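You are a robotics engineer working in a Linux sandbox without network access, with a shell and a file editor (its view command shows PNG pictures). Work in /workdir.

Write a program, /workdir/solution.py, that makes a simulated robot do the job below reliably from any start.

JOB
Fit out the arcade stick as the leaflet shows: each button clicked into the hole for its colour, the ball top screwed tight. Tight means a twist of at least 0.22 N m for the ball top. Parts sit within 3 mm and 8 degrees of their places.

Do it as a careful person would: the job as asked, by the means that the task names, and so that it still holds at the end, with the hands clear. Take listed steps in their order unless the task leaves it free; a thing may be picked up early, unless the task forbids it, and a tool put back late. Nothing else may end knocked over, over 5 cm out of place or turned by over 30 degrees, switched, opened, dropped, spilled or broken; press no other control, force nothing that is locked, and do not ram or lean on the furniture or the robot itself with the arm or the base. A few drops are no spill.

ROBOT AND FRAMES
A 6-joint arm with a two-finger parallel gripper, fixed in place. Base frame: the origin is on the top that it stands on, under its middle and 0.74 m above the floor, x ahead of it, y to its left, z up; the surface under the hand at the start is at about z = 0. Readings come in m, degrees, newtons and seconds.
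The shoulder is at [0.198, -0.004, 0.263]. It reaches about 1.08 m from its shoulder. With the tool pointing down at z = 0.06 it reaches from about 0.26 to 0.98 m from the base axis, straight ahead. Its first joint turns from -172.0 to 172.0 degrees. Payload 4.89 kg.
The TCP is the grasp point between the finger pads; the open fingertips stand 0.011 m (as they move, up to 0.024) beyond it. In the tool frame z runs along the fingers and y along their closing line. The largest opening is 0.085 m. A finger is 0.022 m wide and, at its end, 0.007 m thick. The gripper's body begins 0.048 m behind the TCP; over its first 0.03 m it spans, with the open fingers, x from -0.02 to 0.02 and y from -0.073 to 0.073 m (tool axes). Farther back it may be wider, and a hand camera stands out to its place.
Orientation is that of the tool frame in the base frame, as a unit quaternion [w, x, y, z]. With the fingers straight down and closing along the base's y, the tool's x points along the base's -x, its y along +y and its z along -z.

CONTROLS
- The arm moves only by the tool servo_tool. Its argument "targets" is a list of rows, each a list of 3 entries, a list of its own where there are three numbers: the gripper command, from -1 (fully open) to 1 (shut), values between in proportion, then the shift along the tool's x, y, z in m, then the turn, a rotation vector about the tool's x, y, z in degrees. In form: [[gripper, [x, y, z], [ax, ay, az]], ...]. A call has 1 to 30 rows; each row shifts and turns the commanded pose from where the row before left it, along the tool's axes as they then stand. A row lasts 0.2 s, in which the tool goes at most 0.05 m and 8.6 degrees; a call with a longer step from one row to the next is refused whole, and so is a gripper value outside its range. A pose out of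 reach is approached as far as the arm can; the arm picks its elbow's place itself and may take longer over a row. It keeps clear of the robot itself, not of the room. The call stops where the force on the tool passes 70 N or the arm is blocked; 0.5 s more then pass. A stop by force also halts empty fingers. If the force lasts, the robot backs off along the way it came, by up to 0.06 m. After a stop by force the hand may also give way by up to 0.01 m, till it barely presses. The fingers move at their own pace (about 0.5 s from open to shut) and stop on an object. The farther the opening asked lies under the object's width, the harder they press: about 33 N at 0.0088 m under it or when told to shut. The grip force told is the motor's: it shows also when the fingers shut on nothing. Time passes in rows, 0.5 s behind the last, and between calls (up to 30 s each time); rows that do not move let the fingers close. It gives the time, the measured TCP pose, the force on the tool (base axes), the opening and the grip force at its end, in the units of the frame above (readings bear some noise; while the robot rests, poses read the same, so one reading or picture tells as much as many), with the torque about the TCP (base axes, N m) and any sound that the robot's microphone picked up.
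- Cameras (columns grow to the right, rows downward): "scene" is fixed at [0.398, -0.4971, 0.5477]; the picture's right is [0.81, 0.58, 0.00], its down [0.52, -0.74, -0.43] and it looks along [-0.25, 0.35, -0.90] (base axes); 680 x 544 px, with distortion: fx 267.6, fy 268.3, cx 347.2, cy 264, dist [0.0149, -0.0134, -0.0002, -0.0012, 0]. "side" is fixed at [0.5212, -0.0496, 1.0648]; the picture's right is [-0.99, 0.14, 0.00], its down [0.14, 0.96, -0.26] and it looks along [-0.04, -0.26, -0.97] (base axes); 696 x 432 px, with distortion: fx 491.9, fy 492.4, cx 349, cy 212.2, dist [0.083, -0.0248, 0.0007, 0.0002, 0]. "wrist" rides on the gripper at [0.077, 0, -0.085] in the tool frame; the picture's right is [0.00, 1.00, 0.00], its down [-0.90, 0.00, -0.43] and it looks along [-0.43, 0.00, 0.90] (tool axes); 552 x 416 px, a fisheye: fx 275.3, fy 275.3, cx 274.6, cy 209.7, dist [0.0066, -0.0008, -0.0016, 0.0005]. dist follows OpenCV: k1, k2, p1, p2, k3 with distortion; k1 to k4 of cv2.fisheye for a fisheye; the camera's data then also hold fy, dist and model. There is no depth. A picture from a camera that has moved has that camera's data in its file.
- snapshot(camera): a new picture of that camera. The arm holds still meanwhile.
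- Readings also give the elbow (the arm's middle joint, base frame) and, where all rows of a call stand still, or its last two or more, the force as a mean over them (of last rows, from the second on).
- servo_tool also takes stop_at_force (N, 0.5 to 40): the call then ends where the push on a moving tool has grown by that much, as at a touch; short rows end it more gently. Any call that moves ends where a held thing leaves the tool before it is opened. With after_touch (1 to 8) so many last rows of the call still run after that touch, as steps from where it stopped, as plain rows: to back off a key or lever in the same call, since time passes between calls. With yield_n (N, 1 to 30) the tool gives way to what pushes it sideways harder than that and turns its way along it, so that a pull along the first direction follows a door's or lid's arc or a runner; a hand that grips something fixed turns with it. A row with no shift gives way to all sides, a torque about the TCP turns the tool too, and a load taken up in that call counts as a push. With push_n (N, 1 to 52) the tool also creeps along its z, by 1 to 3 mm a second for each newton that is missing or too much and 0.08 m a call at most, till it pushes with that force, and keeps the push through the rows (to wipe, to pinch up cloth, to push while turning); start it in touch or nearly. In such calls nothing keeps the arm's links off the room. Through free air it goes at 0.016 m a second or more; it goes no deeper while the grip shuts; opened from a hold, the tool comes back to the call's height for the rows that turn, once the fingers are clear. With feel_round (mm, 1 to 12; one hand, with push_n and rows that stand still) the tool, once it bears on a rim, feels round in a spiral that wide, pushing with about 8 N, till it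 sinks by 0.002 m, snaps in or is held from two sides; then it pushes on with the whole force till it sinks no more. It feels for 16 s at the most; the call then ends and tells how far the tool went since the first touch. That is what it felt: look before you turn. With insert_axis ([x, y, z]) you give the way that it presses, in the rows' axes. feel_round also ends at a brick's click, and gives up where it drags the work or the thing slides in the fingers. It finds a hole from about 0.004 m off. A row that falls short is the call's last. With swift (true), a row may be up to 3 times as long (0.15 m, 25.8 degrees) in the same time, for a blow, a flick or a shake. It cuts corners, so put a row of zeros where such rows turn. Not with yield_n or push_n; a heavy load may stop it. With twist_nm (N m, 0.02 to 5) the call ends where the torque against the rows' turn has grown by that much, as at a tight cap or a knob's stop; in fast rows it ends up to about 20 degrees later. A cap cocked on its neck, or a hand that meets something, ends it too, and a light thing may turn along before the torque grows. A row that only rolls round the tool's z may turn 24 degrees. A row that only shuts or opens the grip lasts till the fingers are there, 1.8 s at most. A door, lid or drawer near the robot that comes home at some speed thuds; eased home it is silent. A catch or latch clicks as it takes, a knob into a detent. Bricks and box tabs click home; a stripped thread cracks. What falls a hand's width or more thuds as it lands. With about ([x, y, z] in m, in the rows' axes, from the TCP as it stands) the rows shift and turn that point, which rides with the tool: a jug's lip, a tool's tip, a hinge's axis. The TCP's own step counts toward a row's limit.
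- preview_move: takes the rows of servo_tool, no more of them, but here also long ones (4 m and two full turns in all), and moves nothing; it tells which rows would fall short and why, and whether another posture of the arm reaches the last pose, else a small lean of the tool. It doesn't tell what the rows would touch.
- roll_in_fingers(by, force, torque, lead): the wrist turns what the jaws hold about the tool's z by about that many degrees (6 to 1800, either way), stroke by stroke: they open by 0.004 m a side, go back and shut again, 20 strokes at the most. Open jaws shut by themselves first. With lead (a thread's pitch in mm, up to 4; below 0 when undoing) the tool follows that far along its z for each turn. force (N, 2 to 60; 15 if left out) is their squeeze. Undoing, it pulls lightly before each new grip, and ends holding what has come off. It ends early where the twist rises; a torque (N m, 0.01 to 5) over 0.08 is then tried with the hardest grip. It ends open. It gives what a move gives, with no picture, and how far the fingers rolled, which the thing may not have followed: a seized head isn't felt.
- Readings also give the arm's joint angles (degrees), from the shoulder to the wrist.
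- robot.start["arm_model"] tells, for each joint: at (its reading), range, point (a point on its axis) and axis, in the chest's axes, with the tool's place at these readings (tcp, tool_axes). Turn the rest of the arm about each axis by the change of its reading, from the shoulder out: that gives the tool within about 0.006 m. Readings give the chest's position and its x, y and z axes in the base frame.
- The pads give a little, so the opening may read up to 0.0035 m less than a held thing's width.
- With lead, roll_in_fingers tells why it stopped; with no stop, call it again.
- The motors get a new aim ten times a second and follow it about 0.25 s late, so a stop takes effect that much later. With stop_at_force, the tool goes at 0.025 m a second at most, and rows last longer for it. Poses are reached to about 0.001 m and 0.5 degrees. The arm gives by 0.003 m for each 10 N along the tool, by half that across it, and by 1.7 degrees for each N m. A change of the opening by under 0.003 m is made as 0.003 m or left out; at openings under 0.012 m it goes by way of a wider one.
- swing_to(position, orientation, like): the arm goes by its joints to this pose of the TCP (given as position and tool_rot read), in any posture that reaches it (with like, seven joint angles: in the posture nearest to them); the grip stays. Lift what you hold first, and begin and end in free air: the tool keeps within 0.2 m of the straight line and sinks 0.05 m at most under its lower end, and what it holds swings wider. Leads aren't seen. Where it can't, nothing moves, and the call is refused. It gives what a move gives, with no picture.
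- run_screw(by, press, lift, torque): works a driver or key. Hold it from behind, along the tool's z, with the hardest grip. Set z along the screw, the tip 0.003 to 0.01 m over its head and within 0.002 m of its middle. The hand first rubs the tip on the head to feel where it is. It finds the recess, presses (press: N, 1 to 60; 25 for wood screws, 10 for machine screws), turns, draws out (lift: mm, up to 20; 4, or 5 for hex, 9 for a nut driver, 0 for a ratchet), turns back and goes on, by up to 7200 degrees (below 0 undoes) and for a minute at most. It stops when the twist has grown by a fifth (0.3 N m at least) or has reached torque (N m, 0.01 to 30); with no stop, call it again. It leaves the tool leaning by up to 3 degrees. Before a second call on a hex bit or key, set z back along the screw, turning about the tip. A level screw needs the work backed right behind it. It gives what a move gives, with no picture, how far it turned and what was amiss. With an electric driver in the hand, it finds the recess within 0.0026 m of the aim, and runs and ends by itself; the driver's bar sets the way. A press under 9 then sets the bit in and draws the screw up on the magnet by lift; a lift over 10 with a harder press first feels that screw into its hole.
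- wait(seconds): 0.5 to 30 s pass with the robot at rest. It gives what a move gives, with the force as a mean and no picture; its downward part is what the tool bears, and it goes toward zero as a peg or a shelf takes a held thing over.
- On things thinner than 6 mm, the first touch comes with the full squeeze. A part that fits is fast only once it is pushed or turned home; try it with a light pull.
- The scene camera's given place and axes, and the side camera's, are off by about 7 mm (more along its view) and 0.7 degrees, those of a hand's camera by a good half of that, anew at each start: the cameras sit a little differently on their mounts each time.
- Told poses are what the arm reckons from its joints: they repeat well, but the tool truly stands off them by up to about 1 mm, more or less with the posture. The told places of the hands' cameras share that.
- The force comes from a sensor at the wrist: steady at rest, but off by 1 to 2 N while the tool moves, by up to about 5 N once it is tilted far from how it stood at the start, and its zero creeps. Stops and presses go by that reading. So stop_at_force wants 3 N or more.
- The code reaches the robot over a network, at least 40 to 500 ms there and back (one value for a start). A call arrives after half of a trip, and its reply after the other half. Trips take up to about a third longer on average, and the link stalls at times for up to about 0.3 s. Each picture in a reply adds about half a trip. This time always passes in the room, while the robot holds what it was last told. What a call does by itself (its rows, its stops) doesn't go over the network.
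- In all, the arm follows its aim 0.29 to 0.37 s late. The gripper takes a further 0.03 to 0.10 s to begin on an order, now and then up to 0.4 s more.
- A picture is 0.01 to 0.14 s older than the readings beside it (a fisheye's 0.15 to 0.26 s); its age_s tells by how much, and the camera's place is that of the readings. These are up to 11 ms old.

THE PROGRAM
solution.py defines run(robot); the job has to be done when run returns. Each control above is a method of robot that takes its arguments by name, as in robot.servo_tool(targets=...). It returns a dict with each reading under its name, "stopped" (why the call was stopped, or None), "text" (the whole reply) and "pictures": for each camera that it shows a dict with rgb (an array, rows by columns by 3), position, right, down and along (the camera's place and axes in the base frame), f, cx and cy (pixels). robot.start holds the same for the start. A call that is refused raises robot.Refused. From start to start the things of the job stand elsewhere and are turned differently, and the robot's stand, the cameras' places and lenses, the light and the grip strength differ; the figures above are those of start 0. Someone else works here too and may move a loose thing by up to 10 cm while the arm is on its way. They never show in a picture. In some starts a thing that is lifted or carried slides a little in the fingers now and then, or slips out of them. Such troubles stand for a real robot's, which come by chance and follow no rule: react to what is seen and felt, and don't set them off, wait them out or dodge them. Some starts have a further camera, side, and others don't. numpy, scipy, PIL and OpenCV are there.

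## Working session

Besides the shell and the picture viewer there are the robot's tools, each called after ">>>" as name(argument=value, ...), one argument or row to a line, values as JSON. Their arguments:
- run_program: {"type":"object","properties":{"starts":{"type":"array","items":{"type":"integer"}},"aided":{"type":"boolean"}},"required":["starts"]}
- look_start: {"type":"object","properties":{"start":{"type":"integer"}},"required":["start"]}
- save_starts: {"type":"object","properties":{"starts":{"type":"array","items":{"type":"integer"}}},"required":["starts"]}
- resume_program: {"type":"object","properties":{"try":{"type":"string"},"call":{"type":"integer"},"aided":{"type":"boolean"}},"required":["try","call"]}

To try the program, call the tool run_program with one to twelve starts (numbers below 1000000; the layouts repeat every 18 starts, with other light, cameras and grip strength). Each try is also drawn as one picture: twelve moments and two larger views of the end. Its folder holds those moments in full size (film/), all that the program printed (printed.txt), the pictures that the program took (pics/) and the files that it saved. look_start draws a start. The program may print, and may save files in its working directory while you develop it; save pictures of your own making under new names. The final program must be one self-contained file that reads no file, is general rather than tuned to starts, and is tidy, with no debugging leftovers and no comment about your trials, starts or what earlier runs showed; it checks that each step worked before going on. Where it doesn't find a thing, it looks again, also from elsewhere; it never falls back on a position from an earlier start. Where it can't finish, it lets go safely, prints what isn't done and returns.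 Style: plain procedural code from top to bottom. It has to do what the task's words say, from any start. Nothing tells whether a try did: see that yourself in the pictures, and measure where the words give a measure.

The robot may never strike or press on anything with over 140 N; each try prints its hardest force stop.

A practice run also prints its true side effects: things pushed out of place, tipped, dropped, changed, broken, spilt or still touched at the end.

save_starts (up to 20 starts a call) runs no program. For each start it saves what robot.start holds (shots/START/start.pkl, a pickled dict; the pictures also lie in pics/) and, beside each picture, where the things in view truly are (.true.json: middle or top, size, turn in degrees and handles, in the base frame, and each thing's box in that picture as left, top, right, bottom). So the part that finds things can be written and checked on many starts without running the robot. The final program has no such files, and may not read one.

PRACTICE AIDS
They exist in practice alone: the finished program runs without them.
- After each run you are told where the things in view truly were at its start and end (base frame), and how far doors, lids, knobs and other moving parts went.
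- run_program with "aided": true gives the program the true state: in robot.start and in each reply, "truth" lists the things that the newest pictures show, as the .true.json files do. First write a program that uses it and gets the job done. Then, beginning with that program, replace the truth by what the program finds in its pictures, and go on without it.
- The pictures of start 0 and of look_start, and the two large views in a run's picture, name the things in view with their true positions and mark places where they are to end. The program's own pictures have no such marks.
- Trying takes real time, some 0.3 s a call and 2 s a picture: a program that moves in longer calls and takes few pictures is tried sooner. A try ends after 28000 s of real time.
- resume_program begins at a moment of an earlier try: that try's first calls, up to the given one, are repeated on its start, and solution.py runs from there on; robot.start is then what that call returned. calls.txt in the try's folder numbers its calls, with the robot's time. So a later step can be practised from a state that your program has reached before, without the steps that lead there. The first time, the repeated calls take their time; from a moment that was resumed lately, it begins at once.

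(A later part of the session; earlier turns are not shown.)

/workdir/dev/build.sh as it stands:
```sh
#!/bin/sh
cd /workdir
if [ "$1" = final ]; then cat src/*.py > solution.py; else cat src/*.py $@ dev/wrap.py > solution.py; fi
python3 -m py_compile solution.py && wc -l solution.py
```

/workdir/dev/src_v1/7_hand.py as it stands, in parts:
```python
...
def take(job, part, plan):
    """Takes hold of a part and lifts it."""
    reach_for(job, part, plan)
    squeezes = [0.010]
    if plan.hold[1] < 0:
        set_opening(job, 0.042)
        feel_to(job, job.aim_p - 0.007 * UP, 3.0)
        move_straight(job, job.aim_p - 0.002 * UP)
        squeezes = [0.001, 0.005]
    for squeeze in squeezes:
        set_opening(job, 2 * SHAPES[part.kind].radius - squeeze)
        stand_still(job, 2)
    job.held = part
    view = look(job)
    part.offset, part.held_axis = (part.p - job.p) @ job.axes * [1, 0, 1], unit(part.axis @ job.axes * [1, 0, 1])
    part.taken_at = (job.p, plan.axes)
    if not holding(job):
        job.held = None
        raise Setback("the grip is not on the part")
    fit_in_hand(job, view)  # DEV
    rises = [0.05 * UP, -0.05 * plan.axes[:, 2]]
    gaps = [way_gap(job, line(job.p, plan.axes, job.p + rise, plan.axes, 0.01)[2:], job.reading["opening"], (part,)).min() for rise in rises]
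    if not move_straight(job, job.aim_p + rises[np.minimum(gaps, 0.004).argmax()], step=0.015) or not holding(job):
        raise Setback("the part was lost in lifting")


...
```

```bash
cd /workdir && cat src/6_parts.py
```

```text
# ---------------------------------------------------------------- measuring the loose parts

def likeness(view, colour):
    """An image that is near 1 where a view shows the colour."""
    if colour not in view.maps:
        hue, saturation, value = cv2.split(cv2.cvtColor(cv2.GaussianBlur(view.rgb, (0, 0), 0.7), cv2.COLOR_RGB2HSV))
        if colour == "white":
            like = ramp(saturation, 0.24, 0.14) * ramp(value, 0.12, 0.35)
            brightest = cv2.dilate(cv2.blur(like * value * view.free, (5, 5)), np.ones((41, 41)))
            like *= 0.35 + 0.65 * ramp(value / (brightest + 1e-3), 0.65, 0.85)
        else:
            middle, width, least = HUES[colour]
            tint = ramp(np.abs((hue - middle + 180) % 360 - 180), width + 5, width - 4)
            like = tint * ramp(saturation, least - 0.08, least + 0.08) * ramp(value, 0.04, 0.1)
            brightest = cv2.dilate(cv2.blur(like * value, (3, 3)), np.ones((15, 15)))
            gloss = tint * ramp(saturation, 0.1, 0.2) * ramp(value / (brightest + 1e-3), 0.9, 1.05)
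            like = np.maximum(like, gloss * ramp(cv2.blur(like, (11, 11)), 0.08, 0.16))
        view.maps[colour] = (like * view.free).astype(np.float32)
    return view.maps[colour]


def surface(kind, p, axis):
    """Points on each convex piece of a part."""
    return [p + np.vstack([radius * circle(40) + height * UP for radius, height in piece]) @ frame_along(axis).T
            for piece in SHAPES[kind].pieces]


def outline(view, kind, p, axis):
    """Points of a part that lie on its silhouette, their pixels, and the outward directions in the picture."""
    hulls = []
    for points in surface(kind, p, axis):
        pixels = project(view, points)
        order = cv2.convexHull(pixels.astype(np.float32), returnPoints=False)[:, 0]
        order = np.append(order, order[0])
        sides = np.diff(pixels[order], axis=0)
        hulls.append((points[order], pixels[order], unit(sides[:, ::-1] * [1, -1]), np.linalg.norm(sides, axis=1)))
    found = []
    for hull in hulls:
        points, _, normals, lengths = hull
        place = np.interp(np.linspace(0, lengths.sum(), 64, endpoint=False), np.append(0, np.cumsum(lengths)), np.arange(len(points)))
        i = place.astype(int)
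        points, normals = points[i] + (place - i)[:, None] * (points[i + 1] - points[i]), normals[i]
        pixels = project(view, points)
        outside = np.ones(len(pixels), bool)
        for other in hulls:
            if other is not hull:
                outside &= (pixels @ other[2].T - dot(other[1][:-1], other[2])).max(1) > 0.1
        found.append(np.hstack([points, pixels, normals])[outside])
    if kind == "washer":
        points = p + WASHER_BORE * circle(24) @ frame_along(axis).T
        pixels = project(view, points)
        found.append(np.hstack([points, pixels, unit(project(view, p) - pixels)]))
    return np.split(np.vstack(found), [3, 5], axis=1)


def edge_evidence(view, colour, pixels, normals, reach):
    """Along each normal, in half pixels to either side: how much it looks like the part's edge, and how steep the light is."""
    steps = np.arange(-2 * reach - 6, 2 * reach + 7) / 2
    places = pixels[:, None] + steps[:, None] * normals[:, None]
    beside = normals[:, None, ::-1] * [1, -1]
    light = np.mean([sample(view.light, places + k * beside, smooth=True) for k in (-1, 0, 1)], axis=0).clip(0)
    shade = np.log(light + 0.01)
    change = shade[:, 7:-5] - shade[:, 5:-7]
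    change = np.linalg.norm(change - 0.6 * change.mean(2, keepdims=True), axis=2)
    like = np.cumsum(sample(likeness(view, colour), places), axis=1)
    inner, outer = (like[:, 6:-6] - like[:, :-12]) / 6, (like[:, 11:-1] - like[:, 5:-7]) / 6
    evidence = 0.5 * (inner - outer) + change / (change + 0.12) * (1 - 0.7 * outer)
    steep = np.linalg.norm(light[:, 7:-5] - light[:, 5:-7], axis=2)
    return evidence, steep, sample(view.free, places).min(1) > 0.5


def peak_places(values):
    """For each row: where its peak lies, in pixels from the middle, and whether it lies inside the row."""
    top = values.argmax(1)
    i = np.clip(top, 1, values.shape[1] - 2)
    before, peak, after = (values[np.arange(len(i)), i + k] for k in (-1, 0, 1))
    between = np.clip(0.5 * (after - before) / (2 * peak - before - after + 1e-9), -1, 1)
    return (i + between - values.shape[1] // 2) / 2, top == i


def fit_outline(views, kind, colour, p, axis, slack, frame=np.eye(3), reaches=(8, 6, 4, 3, 2, 2)):
    """Moves a part's model until its silhouettes lie on the edges in the views.

    `slack` tells how far it may be expected to shift along (m) and turn about (rad) the axes of `frame`.
    """
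    moved = np.zeros(6)
    for reach in reaches:
        normal_matrix, pull = np.diag(1 / np.square(slack)), -moved / np.square(slack)
        for view in views:
            points, pixels, normals = outline(view, kind, p, axis)
            evidence, steep, seen = edge_evidence(view, colour, pixels, normals, reach)
            near = np.exp(-np.linspace(-1, 1, evidence.shape[1]) ** 2 / 3)
            miss, inside = peak_places(near * (evidence if reach > 2 else steep))
            weight = seen * inside * evidence.max(1).clip(0) ** 2 / (1 + (miss / (0.3 * reach)) ** 2) / 0.5
            motions = np.stack([0 * points + column for column in frame.T] + [np.cross(column, points - p) for column in frame.T])
            slopes = dot(project(view, points + 1e-5 * motions) - pixels, normals) / 1e-5
            normal_matrix, pull = normal_matrix + (slopes * weight) @ slopes.T, pull + (slopes * weight) @ miss
        step = np.linalg.solve(normal_matrix, pull)
        moved += step
        p, axis = p + frame @ step[:3], Rotation.from_rotvec(frame @ step[3:]).apply(axis)
    scores = []
    for view in views:
        evidence, steep, seen = edge_evidence(view, colour, *outline(view, kind, p, axis)[1:], 2)
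        agreement = evidence[:, 2:-2].max(1) / (1 + peak_places(steep)[0] ** 2)
        scores.append(agreement[seen].sum() / max(seen.sum(), 12))
    return SimpleNamespace(kind=kind, colour=colour, p=p, axis=axis, score=np.mean(scores), least=min(scores))


def floor_height(job, points):
    """The height of the table, the mat or the panel under points."""
    flat = np.abs(to_kit(job.kit, points)[..., :2])
    return job.kit.origin[2] + np.where((flat < CASE_HALF).all(-1), PANEL_Z, np.where((flat < BOARD_HALF).all(-1), MAT_Z, 0))


def clear_view(job, view, points):
    """For points: is nothing of the case or the leaflet in front of them, nor the leaflet right behind?"""
    eye, local = to_kit(job.kit, view.p), to_kit(job.kit, points)
    fall = (local - eye) / np.maximum(eye[2] - local[..., 2:], 1e-3)
    at_panel = eye + fall * (eye[2] - PANEL_Z)
    behind_case = (local[..., 2] < PANEL_Z) & (np.abs(at_panel[..., :2]) < CASE_HALF).all(-1)
    heights = np.linspace(0, LEAFLET_TOP, 12)
    on_leaflet = np.min([leaflet_distance(job.leaflet, eye + fall * (eye[2] - z)) for z in heights if z < eye[2]], axis=0) < 0.002
    return ~behind_case & ~on_leaflet


def find_blobs(job, views, colours, middle, half):
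    """Patches of the colours, of about a part's size, in a square of the work top; the clearest first."""
    cell = 0.0025
    grid = plan_grid(middle, half + 0.035, cell)
    grid[..., 2] = floor_height(job, grid) + 0.018
    pixels = [project(view, grid) for view in views]
    weights = [sample(view.free, place) * clear_view(job, view, grid) * unit(view.p - grid)[..., 2].clip(0) ** 10
               / np.linalg.norm(view.p - grid, axis=-1) ** 4 for view, place in zip(views, pixels)]
    total = np.sum(weights, axis=0) + 1e-3
    r = np.linalg.norm(plan_grid(np.zeros(3), 0.035, cell), axis=-1)
    blobs = []
    for colour in colours:
        plan = np.sum([weight * sample(likeness(view, colour), place) for view, place, weight in zip(views, pixels, weights)], axis=0) / total
        kind = "sleeve" if colour == "brass" else "button"
        patterns = [(r < SHAPES[kind].radius, np.abs(r / SHAPES[kind].radius - 1.8) < 0.25)]
        if colour == "white":
            plan = ramp(plan, 0.2, 0.9)
            patterns.append((np.abs(r - 0.0135) < 0.005, (np.abs(r - 0.027) < 0.002) | (r < 0.005)))
        score = np.max([cv2.filter2D(plan, -1, on / on.sum() - 1.5 * off / off.sum()) for on, off in patterns], axis=0)
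        score[(np.abs(grid - middle)[..., :2].max(-1) > half) | (np.linalg.norm(grid - SHOULDER, axis=-1) > FULL_REACH)] = 0
        while score.max() > 0.15:
            peak = np.unravel_index(score.argmax(), score.shape)
            blobs.append(SimpleNamespace(kind=kind, colour=colour, p=grid[peak], axis=UP, score=score[peak], measured=False, fitted=False))
            score[np.linalg.norm(grid - grid[peak], axis=-1) < 0.027] = 0
    return sorted(blobs, key=lambda blob: -blob.score)


def overview(job, stations):
    """Pictures from high above places on the work top, given in the kit frame."""
    set_opening(job, FULL_OPENING)
    views = [go_and_look(job, from_kit(job.kit, [x, y, 0]), (0.42, 0.36, 0.30), (20, 10, 35, 50)) for x, y in stations]
    if not any(views):
        raise Setback("the way to look from above was not free")
    return [view for view in views if view is not None]


def hides(part, blob):
    """May a patch be no more than a known part, seen in a neighbouring colour or by its gloss?"""
    hues = [HUES[colour][0] if colour in HUES else 360 for colour in (part.colour, blob.colour)]
    return np.linalg.norm((blob.p - part.p)[:2]) < 0.022 and (not part.fitted or abs(hues[0] - hues[1]) < 35)


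def list_parts(job, views, half=0.5):
    """Lists the loose parts anew from overviews: of each colour the clearest patches, as many as are still wanted.

    The other patches are kept as doubts.
    """
    job.parts, job.doubts, job.listed_at = [part for part in job.parts if part.fitted], [], job.reading["time_s"]
    wanted = [colour for _, colour, _ in STEPS[len(job.parts):]]
    blobs = find_blobs(job, views, set(wanted), job.kit.origin, half)
    for blob in blobs:
        blob.score *= 0.7 ** sum(np.linalg.norm(blob.p - place) < 0.04 for place in job.in_vain)
    for blob in sorted(blobs, key=lambda blob: -blob.score):
        if not any(hides(part, blob) for part in job.parts):
            if blob.colour in wanted:
                wanted.remove(blob.colour)
                job.parts.append(blob)
            else:
                job.doubts.append(blob)
    print("listed", [(part.colour, part.p.round(3), round(float(part.score), 2)) for part in job.parts if not part.fitted])  # DEV


def survey(job, stations, half=0.5):
    views = overview(job, stations)
    find_leaflet(job, views[:3])
    list_parts(job, views, half)


def best_fits(job, views, part, middle):
    """Fits of each kind of part with this colour, in each way it may rest, to a patch; the best first."""
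    fits = []
    for kind in {kind for kind, own, _ in STEPS if own == part.colour}:
        shape = SHAPES[kind]
        axes = {"button": [UP, -UP, *circle(8)], "sleeve": [UP, *circle(12)[:6]], "washer": [UP, *unit(circle(6) + 1.4 * UP)], "ball": []}[kind]
        for axis, give in [(UP, 1e-5)] + [(axis, 0.5) for axis in axes]:
            fit = fit_outline(views, kind, part.colour, middle - (shape.low + shape.high) / 2 * axis, axis, [0.01] * 3 + [give] * 3,
                              reaches=(12, 9, 6, 4, 3, 2, 2))
            if kind in ("sleeve", "washer") and fit.axis[2] < 0:
                fit.axis = -fit.axis
            if give < 0.1 or angle_between(fit.axis, UP) > 7:
                gap = room_distance(job, np.vstack(surface(kind, fit.p, fit.axis)), job.parts).min() * (kind in ("button", "sleeve"))
                fit.score += 0.04 * (give < 0.1) - 0.1 * ramp(abs(gap), 0.0015, 0.004)
                fits.append(fit)
    return sorted(fits, key=lambda fit: -fit.score)


def bore_direction(views, centre):
    """The direction of the ball's threaded hole, seen as a dark spot, and how clear the spot is."""
    count = 3000
    z, a = np.linspace(-1, 1, count), np.arange(count) * np.pi * (3 - np.sqrt(5))
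    directions = np.column_stack([np.sqrt(1 - z * z) * np.cos(a), np.sqrt(1 - z * z) * np.sin(a), z])
    pattern = np.vstack([0.0015 * circle(6), 0.0055 * circle(12)]) - SHAPES["ball"].low * UP
    points = centre + np.array([pattern @ frame_along(direction).T for direction in directions])
    contrast, weight = np.zeros(count), np.zeros(count)
    for view in views:
        pixels = project(view, points)
        red = np.log(sample(view.rgb[..., 0], pixels) + 0.03)
        facing = ramp(directions @ unit(view.p - centre), 0.35, 0.6) * sample(view.free, pixels).min(1)
        contrast += facing * (np.percentile(red[:, 6:], 20, axis=1) - red[:, :6].mean(1))
        weight += facing
    contrast /= np.maximum(weight, 0.7)
    return directions[contrast.argmax()], contrast.max()


def crossing(eyes, points):
    """The point nearest to the lines from the eyes through the points."""
    across = [np.eye(3) - np.outer(way, way) + 0.003 * np.eye(3) for way in unit(np.subtract(points, eyes))]
    return np.linalg.solve(sum(across), sum(matrix @ point for matrix, point in zip(across, points)))


def measure(job, part):
    """Looks at a part from two or more sides to learn its kind, place and axis. Tells whether it is there."""
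    set_opening(job, FULL_OPENING)
    tried, views, patches, best = [], [], [], None
    while len(tried) < (5 if views else 1):
        pitches = (-30, -10, 5, 25, 45) if best is not None and best.kind == "ball" else (-10, 5, 25, 45, -30, 70)
        view = go_and_look(job, part.p, (0.19, 0.23, 0.28), pitches, tried, (part,))
        if view is None:
            break
        tried.append(view)
        blobs = find_blobs(job, [view], [part.colour], part.p, 0.03)
        if not blobs:
            continue
        views.append(view)
        patches.append(blobs[0].p)
        if len(views) == 1:
            part.p, part.measured = blobs[0].p, False
            continue
        fits = best_fits(job, views, part, crossing([view.p for view in views], patches))
        best = fits[0]
        rivals = [fit.score for fit in fits if fit.kind != best.kind or angle_between(fit.axis, best.axis) > 25]
        sure = best.least > 0.5 and best.score > max(rivals, default=0) + 0.08
        if best.kind == "ball":
            bore, clearness = bore_direction(views, best.p)
            raised = best.p[2] + SHAPES["ball"].low - floor_height(job, best.p)
            print("ball", raised, bore, clearness)  # DEV
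            if clearness > 0.25:
                best.axis = -bore
            elif raised > 0.0015 or job.ball_in_doubt:
                best.axis = unit((best.p - SHOULDER) * [-1, -1, 0])
            sure = sure and len(views) > 2 and (clearness > 0.25 or raised < 0.0009)
        if sure or best.score < 0.3 or len(views) == 4:
            break
    print("measure", part.colour, len(views), best and (best.kind, best.p, best.axis, np.round([best.least] + [fit.score for fit in fits[:3]], 2)))  # DEV
    if best is None or best.score < 0.5 or best.least < 0.3:
        return False
    part.kind, part.p, part.axis, part.measured = best.kind, best.p, best.axis, True
    return True


def find_part(job, kind, colour):
    """A loose part of this kind and colour, freshly measured; one that lies on the panel comes first. Searches ever more widely."""
    for stations, half, doubts in (([], 0, 0), (NEAR_STATIONS, 0.5, 2), (NEAR_STATIONS + FAR_STATIONS, 0.7, 6)):
        if stations:
            survey(job, stations, half)
        listed = [part for part in job.parts if part.colour == colour and not part.fitted and (part.kind == kind or not part.measured)]
        listed.sort(key=lambda part: (part.p[2] < PANEL_Z, not part.measured, (to_kit(job.kit, part.p)[0] > 0) != (kind == "button")))
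        for part in listed + [blob for blob in job.doubts if blob.colour == colour][:doubts]:
            found = measure(job, part)
            job.parts = [other for other in job.parts if other.fitted or np.linalg.norm(other.p - part.p) > 0.018] + found * [part]
            if found and part.kind == kind:
                return part
            if not found:
                job.in_vain.append(part.p)
                if not stations:
                    break
    raise Setback(f"no {colour} {kind} was found")
```

```bash
cd /workdir && cat src/7_hand.py
```

```text
# ---------------------------------------------------------------- taking and setting down

def make_hold(kind, **changes):
    """A way to hold a part. The pads close to `width` on the point of its axis at `height`, which then lies `depth`
    behind the fingertips and `aside` from their middle. The tool leans from the axis by `lean` and is rolled by `roll`."""
    shape = SHAPES[kind]
    usual = dict(width=2 * shape.radius, height=shape.grip, depth=shape.depths[0], aside=0, lean=0, roll=0, cost=0)
    return SimpleNamespace(**{**usual, **changes})


def ways_to_hold(kind):
    """The holds for a kind of part. A flat washer is taken with the pads' corners, feeling down from just above it."""
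    shape = SHAPES[kind]
    leans = [0, *np.outer([10, 20, 30, 42, 54, 66, 78, 90, 105, 120, 135], [1, -1]).ravel()]
    holds = [make_hold(kind, lean=lean) for lean in leans]
    if kind == "washer":
        return holds + [make_hold(kind, lean=lean, depth=-0.001, aside=-np.sign(lean) * aside, cost=cost)
                        for lean in (20, -20) for aside, cost in ((0.011, 50), (0.008, 300))]
    holds += [make_hold(kind, lean=lean, depth=shape.depths[1], cost=30) for lean in leans]
    holds += [make_hold(kind, lean=lean, depth=0.003, aside=aside, cost=50) for lean in leans for aside in (0.006, -0.006)]
    if kind != "ball":
        holds += [make_hold(kind, lean=90, roll=roll, width=shape.high - shape.low, height=(shape.high + shape.low) / 2,
                            depth=0.004, aside=aside, cost=40 + 20 * bool(aside)) for roll in (90, -90) for aside in (0, 0.007, -0.007)]
    if kind == "button":
        holds += [make_hold(kind, lean=lean, width=BUTTON_BODY, height=-0.014, cost=20) for lean in (*leans[-8:], 150, -150)]
    return holds


def rough_holds(kind):
    """Holds that take a roundish part as if it were a ball, only to move it into the open."""
    return [make_hold(kind, lean=lean, height=0, depth=0.007, aside=aside, cost=300 + 30 * bool(aside))
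            for lean in range(-72, 73, 12) for aside in (0, 0.006, -0.006)]


def hold_poses(hold, p, frames):
    """Tool poses that hold a part at p; `frames` have the part's axis as z, and as y the line that the tool leans about."""
    axes = frames @ tool_axes(0, hold.lean) @ turn(UP, hold.roll)
    return p + hold.height * frames[..., 2] - axes @ [hold.aside, 0, tip_reach(hold.width) - hold.depth], axes


def stroke_gap(job, width, p, axes, ignore, room=FINGER_ROOM):
    """Clearance of the fingers, open and closed on a part, at tool poses, and of the open hand on its way there."""
    gap = clearance(job, p, axes, width, ignore)
    for back in (0, 0.015, 0.03, STAND_OFF):
        free = gap > 0
        gap[free] = np.minimum(gap[free], clearance(job, p[free] - back * axes[free, :, 2], axes[free], width + room, ignore))
    return gap


def tightness(gap):
    """A cost that grows as a clearance shrinks."""
    return np.where(gap > 0.0004, 60 * ramp(gap, 0.003, 0) + 25 * ramp(gap, 0.008, 0), np.inf)


def distrust(job, p, axes):
    """A cost for tool poses that are much like those at which this step has already gone wrong."""
    return sum(100 * ((np.linalg.norm(p - old_p, axis=1) < 0.02) & (axes[..., 2] @ old_axes[:, 2] > 0.85) & (np.abs(axes[..., 1] @ old_axes[:, 1]) > 0.9))
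               for old_p, old_axes in job.failed)


def resting_places(job, part, tilt):
    """Free places on the panel or the mat for a part with this tilt, as (reference point, cost).

    A part that stands has to be in reach of the upright hand there.
    """
    shape = SHAPES[part.kind]
    height = {0: -shape.low}.get(tilt, shape.radius)
    on_panel = [(x, y) for x in (-0.12, -0.05) for y in (-0.06, 0.06)] + [(0.03, -0.075), (0.10, -0.07)]
    on_mat = [(s * x, y) for s in (-1, 1) for x in (0.21, 0.25, 0.29) for y in (-0.09, -0.045, 0, 0.045, 0.09)]
    spots = from_kit(job.kit, np.column_stack([on_panel + on_mat, np.zeros(len(on_panel + on_mat))]))
    spots[:, 2] = floor_height(job, spots)
    rings = spots[:, None] + np.vstack([r * circle(12) for r in (0, 0.012, 0.024, 0.036)]) + 0.008 * UP
    free = room_distance(job, rings, (part,)).min(1) > 0.0065
    free &= np.linalg.norm((spots - SHOULDER)[:, :2], axis=1) < EASY_REACH
    for i in np.flatnonzero(free & (tilt == 0)):
        poses = hold_poses(make_hold(part.kind), spots[i] + height * UP, turn(UP, np.arange(0, 360, 30)))
        free[i] = clearance(job, *poses, 2 * shape.radius + FINGER_ROOM, (part,)).max() > 0.005 or part.kind == "washer"
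    panel_cost = 5 if tilt == 0 else 60
    places = [(spot + height * UP, panel_cost * (i < len(on_panel)) + 10 * np.linalg.norm(spot - part.p))
              for i, spot in enumerate(spots) if free[i]]
    return sorted(places, key=lambda place: place[1])[:12]


def plan_release(job, part, hold, places, tilt, wrist):
    """The best tool pose to hold the part at one of the places, tilted so, as (cost, p, axes).

    A part that is laid on its side has to lie so that it can be stood up next.
    """
    frames = turn(UP, np.arange(0, 360, 15)) @ turn([0, 1, 0], -np.copysign(tilt, hold.lean))
    next_hold = make_hold(part.kind, lean=np.copysign(54, hold.lean), depth=0.003, aside=np.copysign(0.006, hold.lean))
    best = (np.inf, None, None)
    for place, cost in places:
        p, axes = hold_poses(hold, place, frames)
        q = joints_for(p, axes)
        cost = cost + tightness(stroke_gap(job, hold.width, p, axes, (part, "shaft") if len(places) == 1 else (part,))) + distrust(job, p, axes)
        cost += 0.01 * angle_between(axes[..., 2], -UP) ** 2 + np.nan_to_num(2 * np.abs(q[:, 5] - wrist) + 20 * np.abs(np.cos(q[:, 4])))
        if tilt and cost.min() < best[0]:
            cost += np.minimum(0.5 * tightness(stroke_gap(job, next_hold.width, *hold_poses(next_hold, place, frames), (part,))), 100)
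        if cost.min() < best[0]:
            best = (cost.min(), p[cost.argmin()], axes[cost.argmin()])
    return best


def release_point(kind, seat):
    """Where a part's reference point is when the hand lets go of it at its seat."""
    return seat + {"button": 0.0145, "sleeve": 0.001, "washer": 0.008, "ball": 0.007}[kind] * UP


def grasp_options(job, part, holds, point, axis):
    """For each hold, the best tool pose and finger opening to take a part as if it had this reference point and axis."""
    level = unit(np.cross(UP, axis + 1e-6))
    frames = np.column_stack([np.cross(level, axis), level, axis]) @ turn(UP, np.arange(0, 360, 10))
    wrist = joints_for(job.p, job.axes)[5]
    options = []
    for hold in holds:
        p, axes = hold_poses(hold, point, frames)
        tool_tilt = angle_between(axes[..., 2], -UP)
        p, axes, tool_tilt = p[tool_tilt < 80], axes[tool_tilt < 80], tool_tilt[tool_tilt < 80]
        if len(p):
            wide, narrow = (tightness(stroke_gap(job, hold.width, p, axes, (part,), room)) for room in (FINGER_ROOM, NARROW_ROOM))
            cost = np.minimum(wide, narrow + 20) + distrust(job, p, axes) + hold.cost + 0.5 * abs(hold.lean) + 0.01 * tool_tilt ** 2
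            cost += np.nan_to_num(2 * np.abs(joints_for(p, axes)[:, 5] - wrist)) + 40 * np.abs(axes[:, 2, 1])
            i = cost.argmin()
            options.append(SimpleNamespace(cost=cost[i], hold=hold, axis=axis, p=p[i], axes=axes[i],
                                           opening=hold.width + (FINGER_ROOM if wide[i] < narrow[i] + 20 else NARROW_ROOM)))
    return options


def best_plan(job, part, options, seat):
    """The grasp and the release that go best together: at the seat, if one is given and the hold allows it, else at a resting place."""
    lying = {"button": 84, "sleeve": 90, "washer": 0, "ball": 90}[part.kind]
    goals = [(extra, resting_places(job, part, tilt), tilt, False) for extra, tilt in ((60, 0), (250, lying))]
    best = SimpleNamespace(cost=np.inf)
    for grasp in sorted(options, key=lambda option: option.cost):
        fits_at_once = seat is not None and abs(grasp.hold.lean) <= SHAPES[part.kind].lean
        for extra, places, tilt, direct in ([(0, [(release_point(part.kind, seat), 0)], 0, True)] if fits_at_once else []) + goals:
            if grasp.cost + extra < best.cost and abs(grasp.hold.lean) - tilt < 80:
                more, end_p, end_axes = plan_release(job, part, grasp.hold, places, tilt, joints_for(grasp.p, grasp.axes)[5])
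                if grasp.cost + extra + more < best.cost:
                    best = SimpleNamespace(**{**vars(grasp), "cost": grasp.cost + extra + more}, direct=direct, end_p=end_p, end_axes=end_axes)
    return best


def plan_move(job, part, seat):
    """How to take a part: so that it can go to its seat at once, else so that it can be set down more handily."""
    shape, holds = SHAPES[part.kind], ways_to_hold(part.kind)
    options = grasp_options(job, part, holds, part.p, part.axis)
    if part.kind == "sleeve" and part.axis[2] < 0.5:
        options += grasp_options(job, part, holds, part.p, -part.axis)
    plan = best_plan(job, part, options, seat)
    if plan.cost > 600 and part.kind in ("button", "ball"):
        middle = part.p + (part.kind == "button") * (shape.low + shape.high) / 2 * part.axis
        rough = best_plan(job, part, grasp_options(job, part, rough_holds(part.kind), middle, UP), None)
        plan = rough if rough.cost < plan.cost else plan
    print("plan", part.kind, part.colour, np.round(plan.cost), np.isfinite(plan.cost) and (np.array(list(vars(plan.hold).values())), plan.direct, "open", round(plan.opening - plan.hold.width, 3), "tilt", angle_between(plan.axes[:, 2], -UP).round(), to_kit(job.kit, plan.end_p), angle_between(plan.end_axes[:, 2], -UP).round()))  # DEV
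    if plan.cost == np.inf:
        raise Setback("no way was found to take the part")
    return plan


def holding(job):
    """Do the fingers press on something of about the held part's width?"""
    return job.reading["grip_force"] > 8 and -0.0045 < job.reading["opening"] - job.held.width < 0.004


def others_in_place(job, view, part):
    """Does a view show the part's loose neighbours where they are thought to be?"""
    for other in job.parts:
        near = other is not part and not other.fitted and np.linalg.norm(other.p - part.p) < 0.16 and other.score > 0.4
        if near and in_sight(job, view.p[None], other.p, (other,))[0]:
            pixels = project(view, other.p + np.vstack([r * circle(8) for r in (0.003, 0.008, 0.014)]))[None]
            if sample(view.free, pixels).min() > 0.5 and sample(likeness(view, other.colour), pixels).mean() < 0.05:
                return False
    return True


def reach_for(job, part, plan):
    """Brings the open fingers round a part, after a last look that it and its neighbours have stayed put."""
    set_opening(job, plan.opening)
    if not travel(job, plan.p - STAND_OFF * plan.axes[:, 2], plan.axes):
        raise Setback("the way to the part was not free")
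    view = look(job)
    seen = fit_outline([view], part.kind, part.colour, part.p, part.axis, [0.01, 0.01, 1e-4, 1e-5, 1e-5, 1e-5], reaches=(5, 3, 2, 2))
    print("before grasp", (seen.p - part.p) * 1e3, round(seen.score, 2))  # DEV
    if seen.score < 0.3 or np.linalg.norm(seen.p - part.p) > 0.003:
        raise Setback("the part has moved")
    if job.reading["time_s"] > job.listed_at + 45 and not others_in_place(job, view, part):
        survey(job, NEAR_STATIONS)
        raise Setback("another part has moved")
    goal, part.p = plan.p + seen.p - part.p, seen.p
    aim_here(job)
    move_straight(job, goal - 0.034 * plan.axes[:, 2], plan.axes)
    if not feel_to(job, goal):
        raise Setback("the fingers met something")
    settle(job, goal, plan.axes)


def take(job, part, plan):
    """Takes hold of a part and lifts it."""
    reach_for(job, part, plan)
    squeezes = [0.010]
    if plan.hold.depth < 0:
        set_opening(job, 0.042)
        feel_to(job, job.aim_p - 0.007 * UP, 3.0)
        move_straight(job, job.aim_p - 0.002 * UP)
        squeezes = [0.001, 0.005, 0.010]
    for squeeze in squeezes:
        set_opening(job, plan.hold.width - squeeze)
        stand_still(job, 2)
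    job.held = part
    look(job)
    part.width, part.held_axis, part.taken_at = plan.hold.width, plan.axis @ plan.axes, (job.p, plan.axes)
    part.offset = (part.p - job.p) @ job.axes
    part.offset[1] = -plan.hold.height * part.held_axis[1]
    if not holding(job):
        job.held = None
        raise Setback("the grip is not on the part")
    rises = [0.05 * UP, -0.05 * plan.axes[:, 2]]
    gaps = [way_gap(job, line(job.p, plan.axes, job.p + rise, plan.axes, 0.01)[2:], job.reading["opening"], (part,)).min() for rise in rises]
    if not move_straight(job, job.aim_p + rises[np.minimum(gaps, 0.004).argmax()], step=0.015) or not holding(job):
        raise Setback("the part was lost in lifting")


def held_point(job):
    return job.p + job.axes @ job.held.offset


def carry(job, p, axes):
    """Carries the held part to a tool pose."""
    if not travel(job, p, axes) or not holding(job):
        raise Setback("the part did not get there")


def let_go(job):
    """Opens the fingers and draws them back along the tool."""
    part = job.held
    part.p, part.axis, job.held = held_point(job), job.axes @ part.held_axis, None
    set_opening(job, part.width + 0.007)
    stand_still(job)
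    move_straight(job, job.aim_p - STAND_OFF * job.aim_axes[:, 2], step=0.015)


def set_down(job, p, axes):
    """Lowers the held part until it rests, and lets go."""
    carry(job, p + 0.03 * UP, axes)
    aim_here(job)
    move_straight(job, p + 0.015 * UP, axes)
    feel_to(job, p - 0.006 * UP, 3.0)
    let_go(job)


def recover(job):
    """Gets the hand empty and into free air. A held part goes back to where it was taken from."""
    aim_here(job)
    if job.held is not None and holding(job):
        move_straight(job, job.p + 0.04 * UP, step=0.015)
        try:
            set_down(job, *job.held.taken_at)
        except Setback:
            if holding(job):
                feel_to(job, job.aim_p - job.aim_p[2] * UP)
                let_go(job)
        job.held = None
    else:
        job.held = None
        set_opening(job, max(job.reading["opening"], 0.045))
        if job.kit is not None and clearance(job, job.p, job.axes, job.reading["opening"])[0] < 0.02:
            move_straight(job, job.aim_p - 0.04 * job.aim_axes[:, 2], step=0.015)
```

```bash
cd /workdir && cat src/8_fit.py; cat dev/wrap.py; cat dev/stress.py; cat dev/lg.sh dev/sb.sh
```

```text
# ---------------------------------------------------------------- fitting the parts

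def upright(axes):
    """The tool pointing straight down, with its fingers turned as they are."""
    return tool_axes(np.degrees(np.arctan2(-axes[0, 1], axes[1, 1])))


def line_up(job, point, axes):
    """Brings the held part's reference point, in free air, exactly to a point."""
    for gain in (1.0, 0.7, 0.7):
        aim_here(job)
        move_straight(job, job.p + gain * (point - axes @ job.held.offset - job.p), axes, step=0.015)
        look(job)
        print("line up", (held_point(job) - point) * 1e3)  # DEV
        if np.linalg.norm((held_point(job) - point)[:2]) < 0.0004:
            break
    aim_here(job)


def lower_onto(job, plan, seat):
    """Carries the held part over its seat and lowers it there, feeling for the way if it catches."""
    kind = job.held.kind
    goal = release_point(kind, seat)
    entry = job.kit.origin[2] + PANEL_Z + SHAFT_HEIGHT * (kind != "button") - SHAPES[kind].low
    job.offered = True
    carry(job, plan.end_p + (entry + 0.025 - goal[2]) * UP, plan.end_axes)
    line_up(job, np.array([*goal[:2], entry + 0.005]), plan.end_axes)
    for _ in range(3):
        over = held_point(job)[2] - goal[2]
        move_straight(job, job.aim_p - over * UP, step=0.005, **({"stop_at_force": 5.0} if over > 0 else {}))
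        print("lowered", (held_point(job) - goal) * 1e3, bool(job.stopped), job.reading["force"])  # DEV
        if not holding(job):
            raise Setback("the part was lost")
        if held_point(job)[2] < goal[2] + 0.0015:
            return
        stand_still(job, 2, push_n=6, feel_round=4, insert_axis=(-UP @ job.axes).tolist())
        print("felt round", (held_point(job) - goal) * 1e3, job.stopped)  # DEV
        aim_here(job)
    job.ball_in_doubt = kind == "ball"
    raise Setback("the part did not go home")


def height_over_seat(view, kind, colour, seat):
    """How far above its seat a view shows a part; infinite if it is not there."""
    kind = "head" if kind == "button" else kind
    seen = fit_outline([view], kind, colour, seat, UP, [0.0007, 0.0007, 0.004, 1e-5, 1e-5, 1e-5], reaches=(8, 6, 4, 3, 2))
    inside = 0.7 * outline(view, kind, seen.p, UP)[1] + 0.3 * project(view, seen.p)
    filled = sample(likeness(view, colour), inside[None]).mean()
    print("seat", kind, colour, (seen.p - seat) * 1e3, round(seen.score, 2), round(filled, 2))  # DEV
    return seen.p[2] - seat[2] if seen.score > 0.4 and filled > 0.3 else np.inf


def is_seated(job, kind, colour, seat, tolerance):
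    """Looks whether a part sits at its seat: from where the hand is, if it is above it, then from other sides."""
    set_opening(job, FULL_OPENING)
    views = [look(job)] if np.linalg.norm((job.p - seat)[:2]) < 0.04 else []
    while not any(height_over_seat(view, kind, colour, seat) < tolerance for view in views[-1:]):
        view = go_and_look(job, seat + 0.01 * UP, (0.19, 0.23), (-10, 5), views) if len(views) < 3 else None
        if view is None:
            return False
        views.append(view)
    return True


def bring(job, kind, colour, seat):
    """Finds a part, stands it up or moves it into the open if need be, and lowers it onto its seat. It is still held then."""
    for _ in range(5):
        part = find_part(job, kind, colour)
        plan = plan_move(job, part, seat)
        at_stake = (plan.p, plan.axes)
        try:
            take(job, part, plan)
            at_stake = (plan.end_p, plan.end_axes)
            if plan.direct:
                lower_onto(job, plan, seat)
                return
            job.ball_in_doubt = False
            set_down(job, plan.end_p, plan.end_axes)
        except Setback:
            job.failed.append(at_stake)
            raise
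    raise Setback("the part could not be stood up")


def over_seat(job, p, opening):
    """Takes the upright hand to a place above the panel, turning it no more than it has to."""
    set_opening(job, opening)
    for spin in (0, 30, -30, 60, -60, 90, -90, 180):
        axes = turn(UP, spin) @ upright(job.axes)
        if clearance(job, p, axes, opening)[0] > 0.003 and travel(job, p, axes):
            return
    raise Setback("the way to the seat was not free")


def click_in(job, seat):
    """Presses a button that lies in its hole, with the shut fingertips, until it clicks."""
    top = seat + (SHAPES["button"].high + tip_reach(0)) * UP
    over_seat(job, top + 0.018 * UP, 0)
    feel_to(job, top - 0.004 * UP)
    loose = job.p[2]
    print("touch", (job.p - top) * 1e3)  # DEV
    for force in (20, 28, 36):
        feel_to(job, job.aim_p - 0.018 * UP, force)
        print("press", force, (job.p - top) * 1e3, job.heard.strip())  # DEV
        if "snap" in job.heard:
            break
    sunk = loose - job.p[2] > 0.0008 and job.p[2] < top[2] + 0.001
    move_straight(job, top + 0.04 * UP)
    if "snap" not in job.heard and not sunk:
        raise Setback("the button did not click")


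def roll_ball(job, by, torque):
    """Turns the ball top on by strokes. Tells whether the twist rose to the torque."""
    note_reading(job, job.robot.roll_in_fingers(by=by, force=20, torque=torque, lead=THREAD_PITCH))
    print("rolled", job.p, job.reading["fingers rolled"], job.stopped)  # DEV
    job.grip = 1 - 2 * job.reading["opening"] / FULL_OPENING
    aim_here(job)
    if "nothing" in str(job.stopped):
        raise Setback("the ball top is not in the fingers")
    return "torque asked" in str(job.stopped)


def screw_tight(job, seat):
    """Screws the ball top down the shaft until the twist stands well above the one asked for."""
    hold = (tip_reach(2 * BALL_RADIUS) - SHAPES["ball"].depths[0]) * UP
    if job.held is None:
        over_seat(job, seat + hold + STAND_OFF * UP, 2 * BALL_RADIUS + FINGER_ROOM)
        feel_to(job, seat + hold + 0.003 * UP)
    else:
        feel_to(job, job.aim_p - 0.006 * UP)
    job.held = None
    for torque in TIGHT * np.repeat([1.36, 1.15], [5, 2]):
        tight = roll_ball(job, 720, torque)
        settle(job, np.array([*seat[:2], job.p[2]]), upright(job.axes))
        if tight:
            roll_ball(job, 30, torque)
            break
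    move_straight(job, job.aim_p + STAND_OFF * UP, step=0.015)
    if not tight or not is_seated(job, "ball", "red", seat, 0.002):
        raise Setback("the ball top did not come tight at the end of its thread")


def do_step(job, kind, colour, seat):
    """Fits one part, beginning again after a setback. Tells whether it is done."""
    job.heard, job.offered, job.failed = "", False, []
    tolerance = {"button": 0.006, "sleeve": 0.0025, "washer": 0.0025, "ball": 0.009}[kind]
    for _ in range(8):
        print("\n==", kind, colour, job.reading["time_s"])  # DEV
        try:
            if not job.offered or not is_seated(job, kind, colour, seat, tolerance):
                bring(job, kind, colour, seat)
                if kind != "ball":
                    let_go(job)
                    if not is_seated(job, kind, colour, seat, tolerance):
                        raise Setback("the part is not at its seat")
            job.parts = [part for part in job.parts if part.fitted or np.linalg.norm((part.p - seat)[:2]) > 0.02]
            if kind == "button":
                click_in(job, seat)
            if kind == "ball":
                screw_tight(job, seat)
            job.parts.append(SimpleNamespace(kind=kind, colour=colour, p=seat, axis=UP, measured=True, fitted=True))
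            return True
        except Setback as setback:
            print(f"The {colour} {kind}: {setback}.")
            print("SETBACK", job.stopped)  # DEV
            recover(job)
    return False


# ---------------------------------------------------------------- the job

def start_job(robot):
    job = SimpleNamespace(robot=robot, heard="", grip=-1.0, held=None, parts=[], in_vain=[], kit=None, ball_in_doubt=False,
                          leaflet=SimpleNamespace(origin=np.array([0, LEAFLET_FOOT, 0]), heading=0.0, half=LEAFLET_HALF + 0.1))
    note_reading(job, robot.start)
    aim_here(job)
    wrist = robot.start["pictures"]["wrist"]
    job.mount = SimpleNamespace(eye=(np.array(wrist["position"]) - job.p) @ job.axes, gaze=np.array(wrist["along"]) @ job.axes,
                                offset=np.zeros(3), shift=np.zeros(3), spin=np.zeros(3))
    return job


def run(robot):
    job, done = start_job(robot), 0
    try:
        job.kit = find_case(job)
        views = overview(job, NEAR_STATIONS)
        find_leaflet(job, views)
        calibrate(job, views)
        find_leaflet(job, views)
        list_parts(job, views)
        print(job.kit, job.mount, job.leaflet, sep="\n")  # DEV
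        for kind, colour, seat in STEPS:
            if not do_step(job, kind, colour, from_kit(job.kit, seat)):
                break
            done += 1
    except (Setback, robot.Refused) as trouble:
        print(f"Stopped: {trouble}.")
        recover(job)
    if job.kit is not None:
        travel(job, *pose_aloft(job.p, job.axes, 0.3))
    for kind, colour, _ in STEPS[done:]:
        print(f"Not done: the {colour} {kind}.")
    if done == len(STEPS):
        print("All parts are fitted and the ball top is tight.")


# ---- dev wrapper
import pickle, time, traceback, builtins
np.set_printoptions(precision=4, suppress=True, linewidth=200)
_LOG = open("log.txt", "w")
def print(*a, **k): builtins.print(*a, file=_LOG, flush=True)
class _Spy:
    def __init__(s, robot):
        s._r = robot; s.start = robot.start; s.Refused = robot.Refused; s.truth = robot.start.get("truth"); s.n = 0
    def __getattr__(s, name):
        f = getattr(s._r, name)
        def call(**k):
            r = f(**k); s.n += 1
            if name == "snapshot": s.truth = r.get("truth"); s.last = k["camera"]
            elif name != "preview_move":
                extra = {a: b for a, b in r.items() if a not in ('time_s','position','tool_rot','force','torque','opening','grip_force','stopped','pictures','text','truth','joint angles','elbow','chest position','chest axes','arm_model',"joints allow a turn about the tool's z of",'mean force') and not a.startswith('stopped in')}
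                builtins.print(s.n, name, len(k.get('targets', [])), {a: b for a, b in k.items() if a != 'targets'}, 't', r['time_s'], r['position'], 'F', r['force'], 'T', r['torque'], 'op', r['opening'], r['grip_force'], str(r['stopped'])[:90], extra, file=_CALLS, flush=True)
            return r
        return call
_CALLS = open("moves.txt", "w"); _VIEWS = open("views.pkl", "wb")
_look = look
_tag = [""]; _count = [0]
def look(job):
    v = _look(job)
    v.index = _count[0]; _count[0] += 1
    d = {k: x for k, x in vars(v).items() if k not in ("rgb", "light", "maps") and np.size(x) < 100}
    st = {k: getattr(job, k) for k in ("kit", "mount", "leaflet", "held", "aim_p", "aim_axes", "parts")}
    st["parts"] = [SimpleNamespace(**{k: x for k, x in vars(q).items() if k != "views"}) for q in st["parts"]]
    st["held"] = st["held"] and SimpleNamespace(**{k: x for k, x in vars(st["held"]).items() if k != "views"})
    pickle.dump(dict(view=d, truth=job.robot.truth, tag=_tag[0] or "/".join(f.name for f in traceback.extract_stack()[-5:-1]), call=job.robot.n, t=job.reading["time_s"], **st), _VIEWS); _VIEWS.flush()
    return v
_run = run
def run(robot):
    t = time.time()
    try: _run(_Spy(robot))
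    except Exception: traceback.print_exc(file=_LOG); _LOG.flush(); raise
    print("real time", round(time.time() - t), "cpu", round(time.process_time()))


# ---- practice only: let each part fall once somewhere on its way, and go on after a failed step
_carry, _do_step = carry, do_step
_drop = dict(armed=False, rng=None)
def carry(job, p, axes):
    if _drop["armed"]:
        _drop["armed"] = False
        aim_here(job)
        way = sum(plan_travel(job, p, axes) or [[(job.p, job.axes)]], [])
        k = int(_drop["rng"].integers(0, len(way)))
        follow(job, way[:max(k - 2, 0)])
        some = way[max(k - 2, 0):k + 2]
        rows = rows_for(job, some, job.aim_p, job.aim_axes)
        job.grip = 1 - 2 * (job.held.width + 0.006) / FULL_OPENING
        for row in rows[min(2, k):]: row[0] = job.grip
        job.aim_p, job.aim_axes = some[-1]
        note_reading(job, job.robot.servo_tool(targets=rows)); stand_still(job, 4)
        print("DROP", job.held.kind, k, len(way), to_kit(job.kit, job.p))
        raise Setback("test drop")
    _carry(job, p, axes)
def do_step(job, kind, colour, seat):
    if _drop["rng"] is None: _drop["rng"] = np.random.default_rng(int(abs(job.mount.spin[0]) * 1e9))
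    _drop["armed"] = kind != "button" or _drop["rng"].random() < 0.6
    if not _do_step(job, kind, colour, seat):
        print("FAILED", kind, colour)
        job.parts.append(SimpleNamespace(kind=kind, colour=colour, p=seat, axis=UP, measured=True, fitted=True))
    return True
#!/bin/sh
sed 's/namespace//g; s/np.float64//g; s/np.float32//g; s/np.int64//g; s/array//g; s/  */ /g' $1/log.txt | grep -v '^ \[' | cut -c1-${2:-190}
#!/bin/sh
for r in "$@"; do echo "== $r drops $(grep -c ^DROP $r/log.txt)"; /workdir/dev/lg.sh $r 110 | grep -E '^(The|FAILED|Not done|Stopped)' | grep -v "test drop" | uniq -c; done
```

```bash
cd /workdir && cp -r src dev/src_v3 && python3 - <<'E'
import re
p='src/7_hand.py'; s=open(p).read()
s=s.replace("squeezes = [0.001, 0.005, 0.010]","squeezes = [0.001, 0.005]")
open(p,'w').write(s)
E
dev/build.sh
```

```text
1478 solution.py
```

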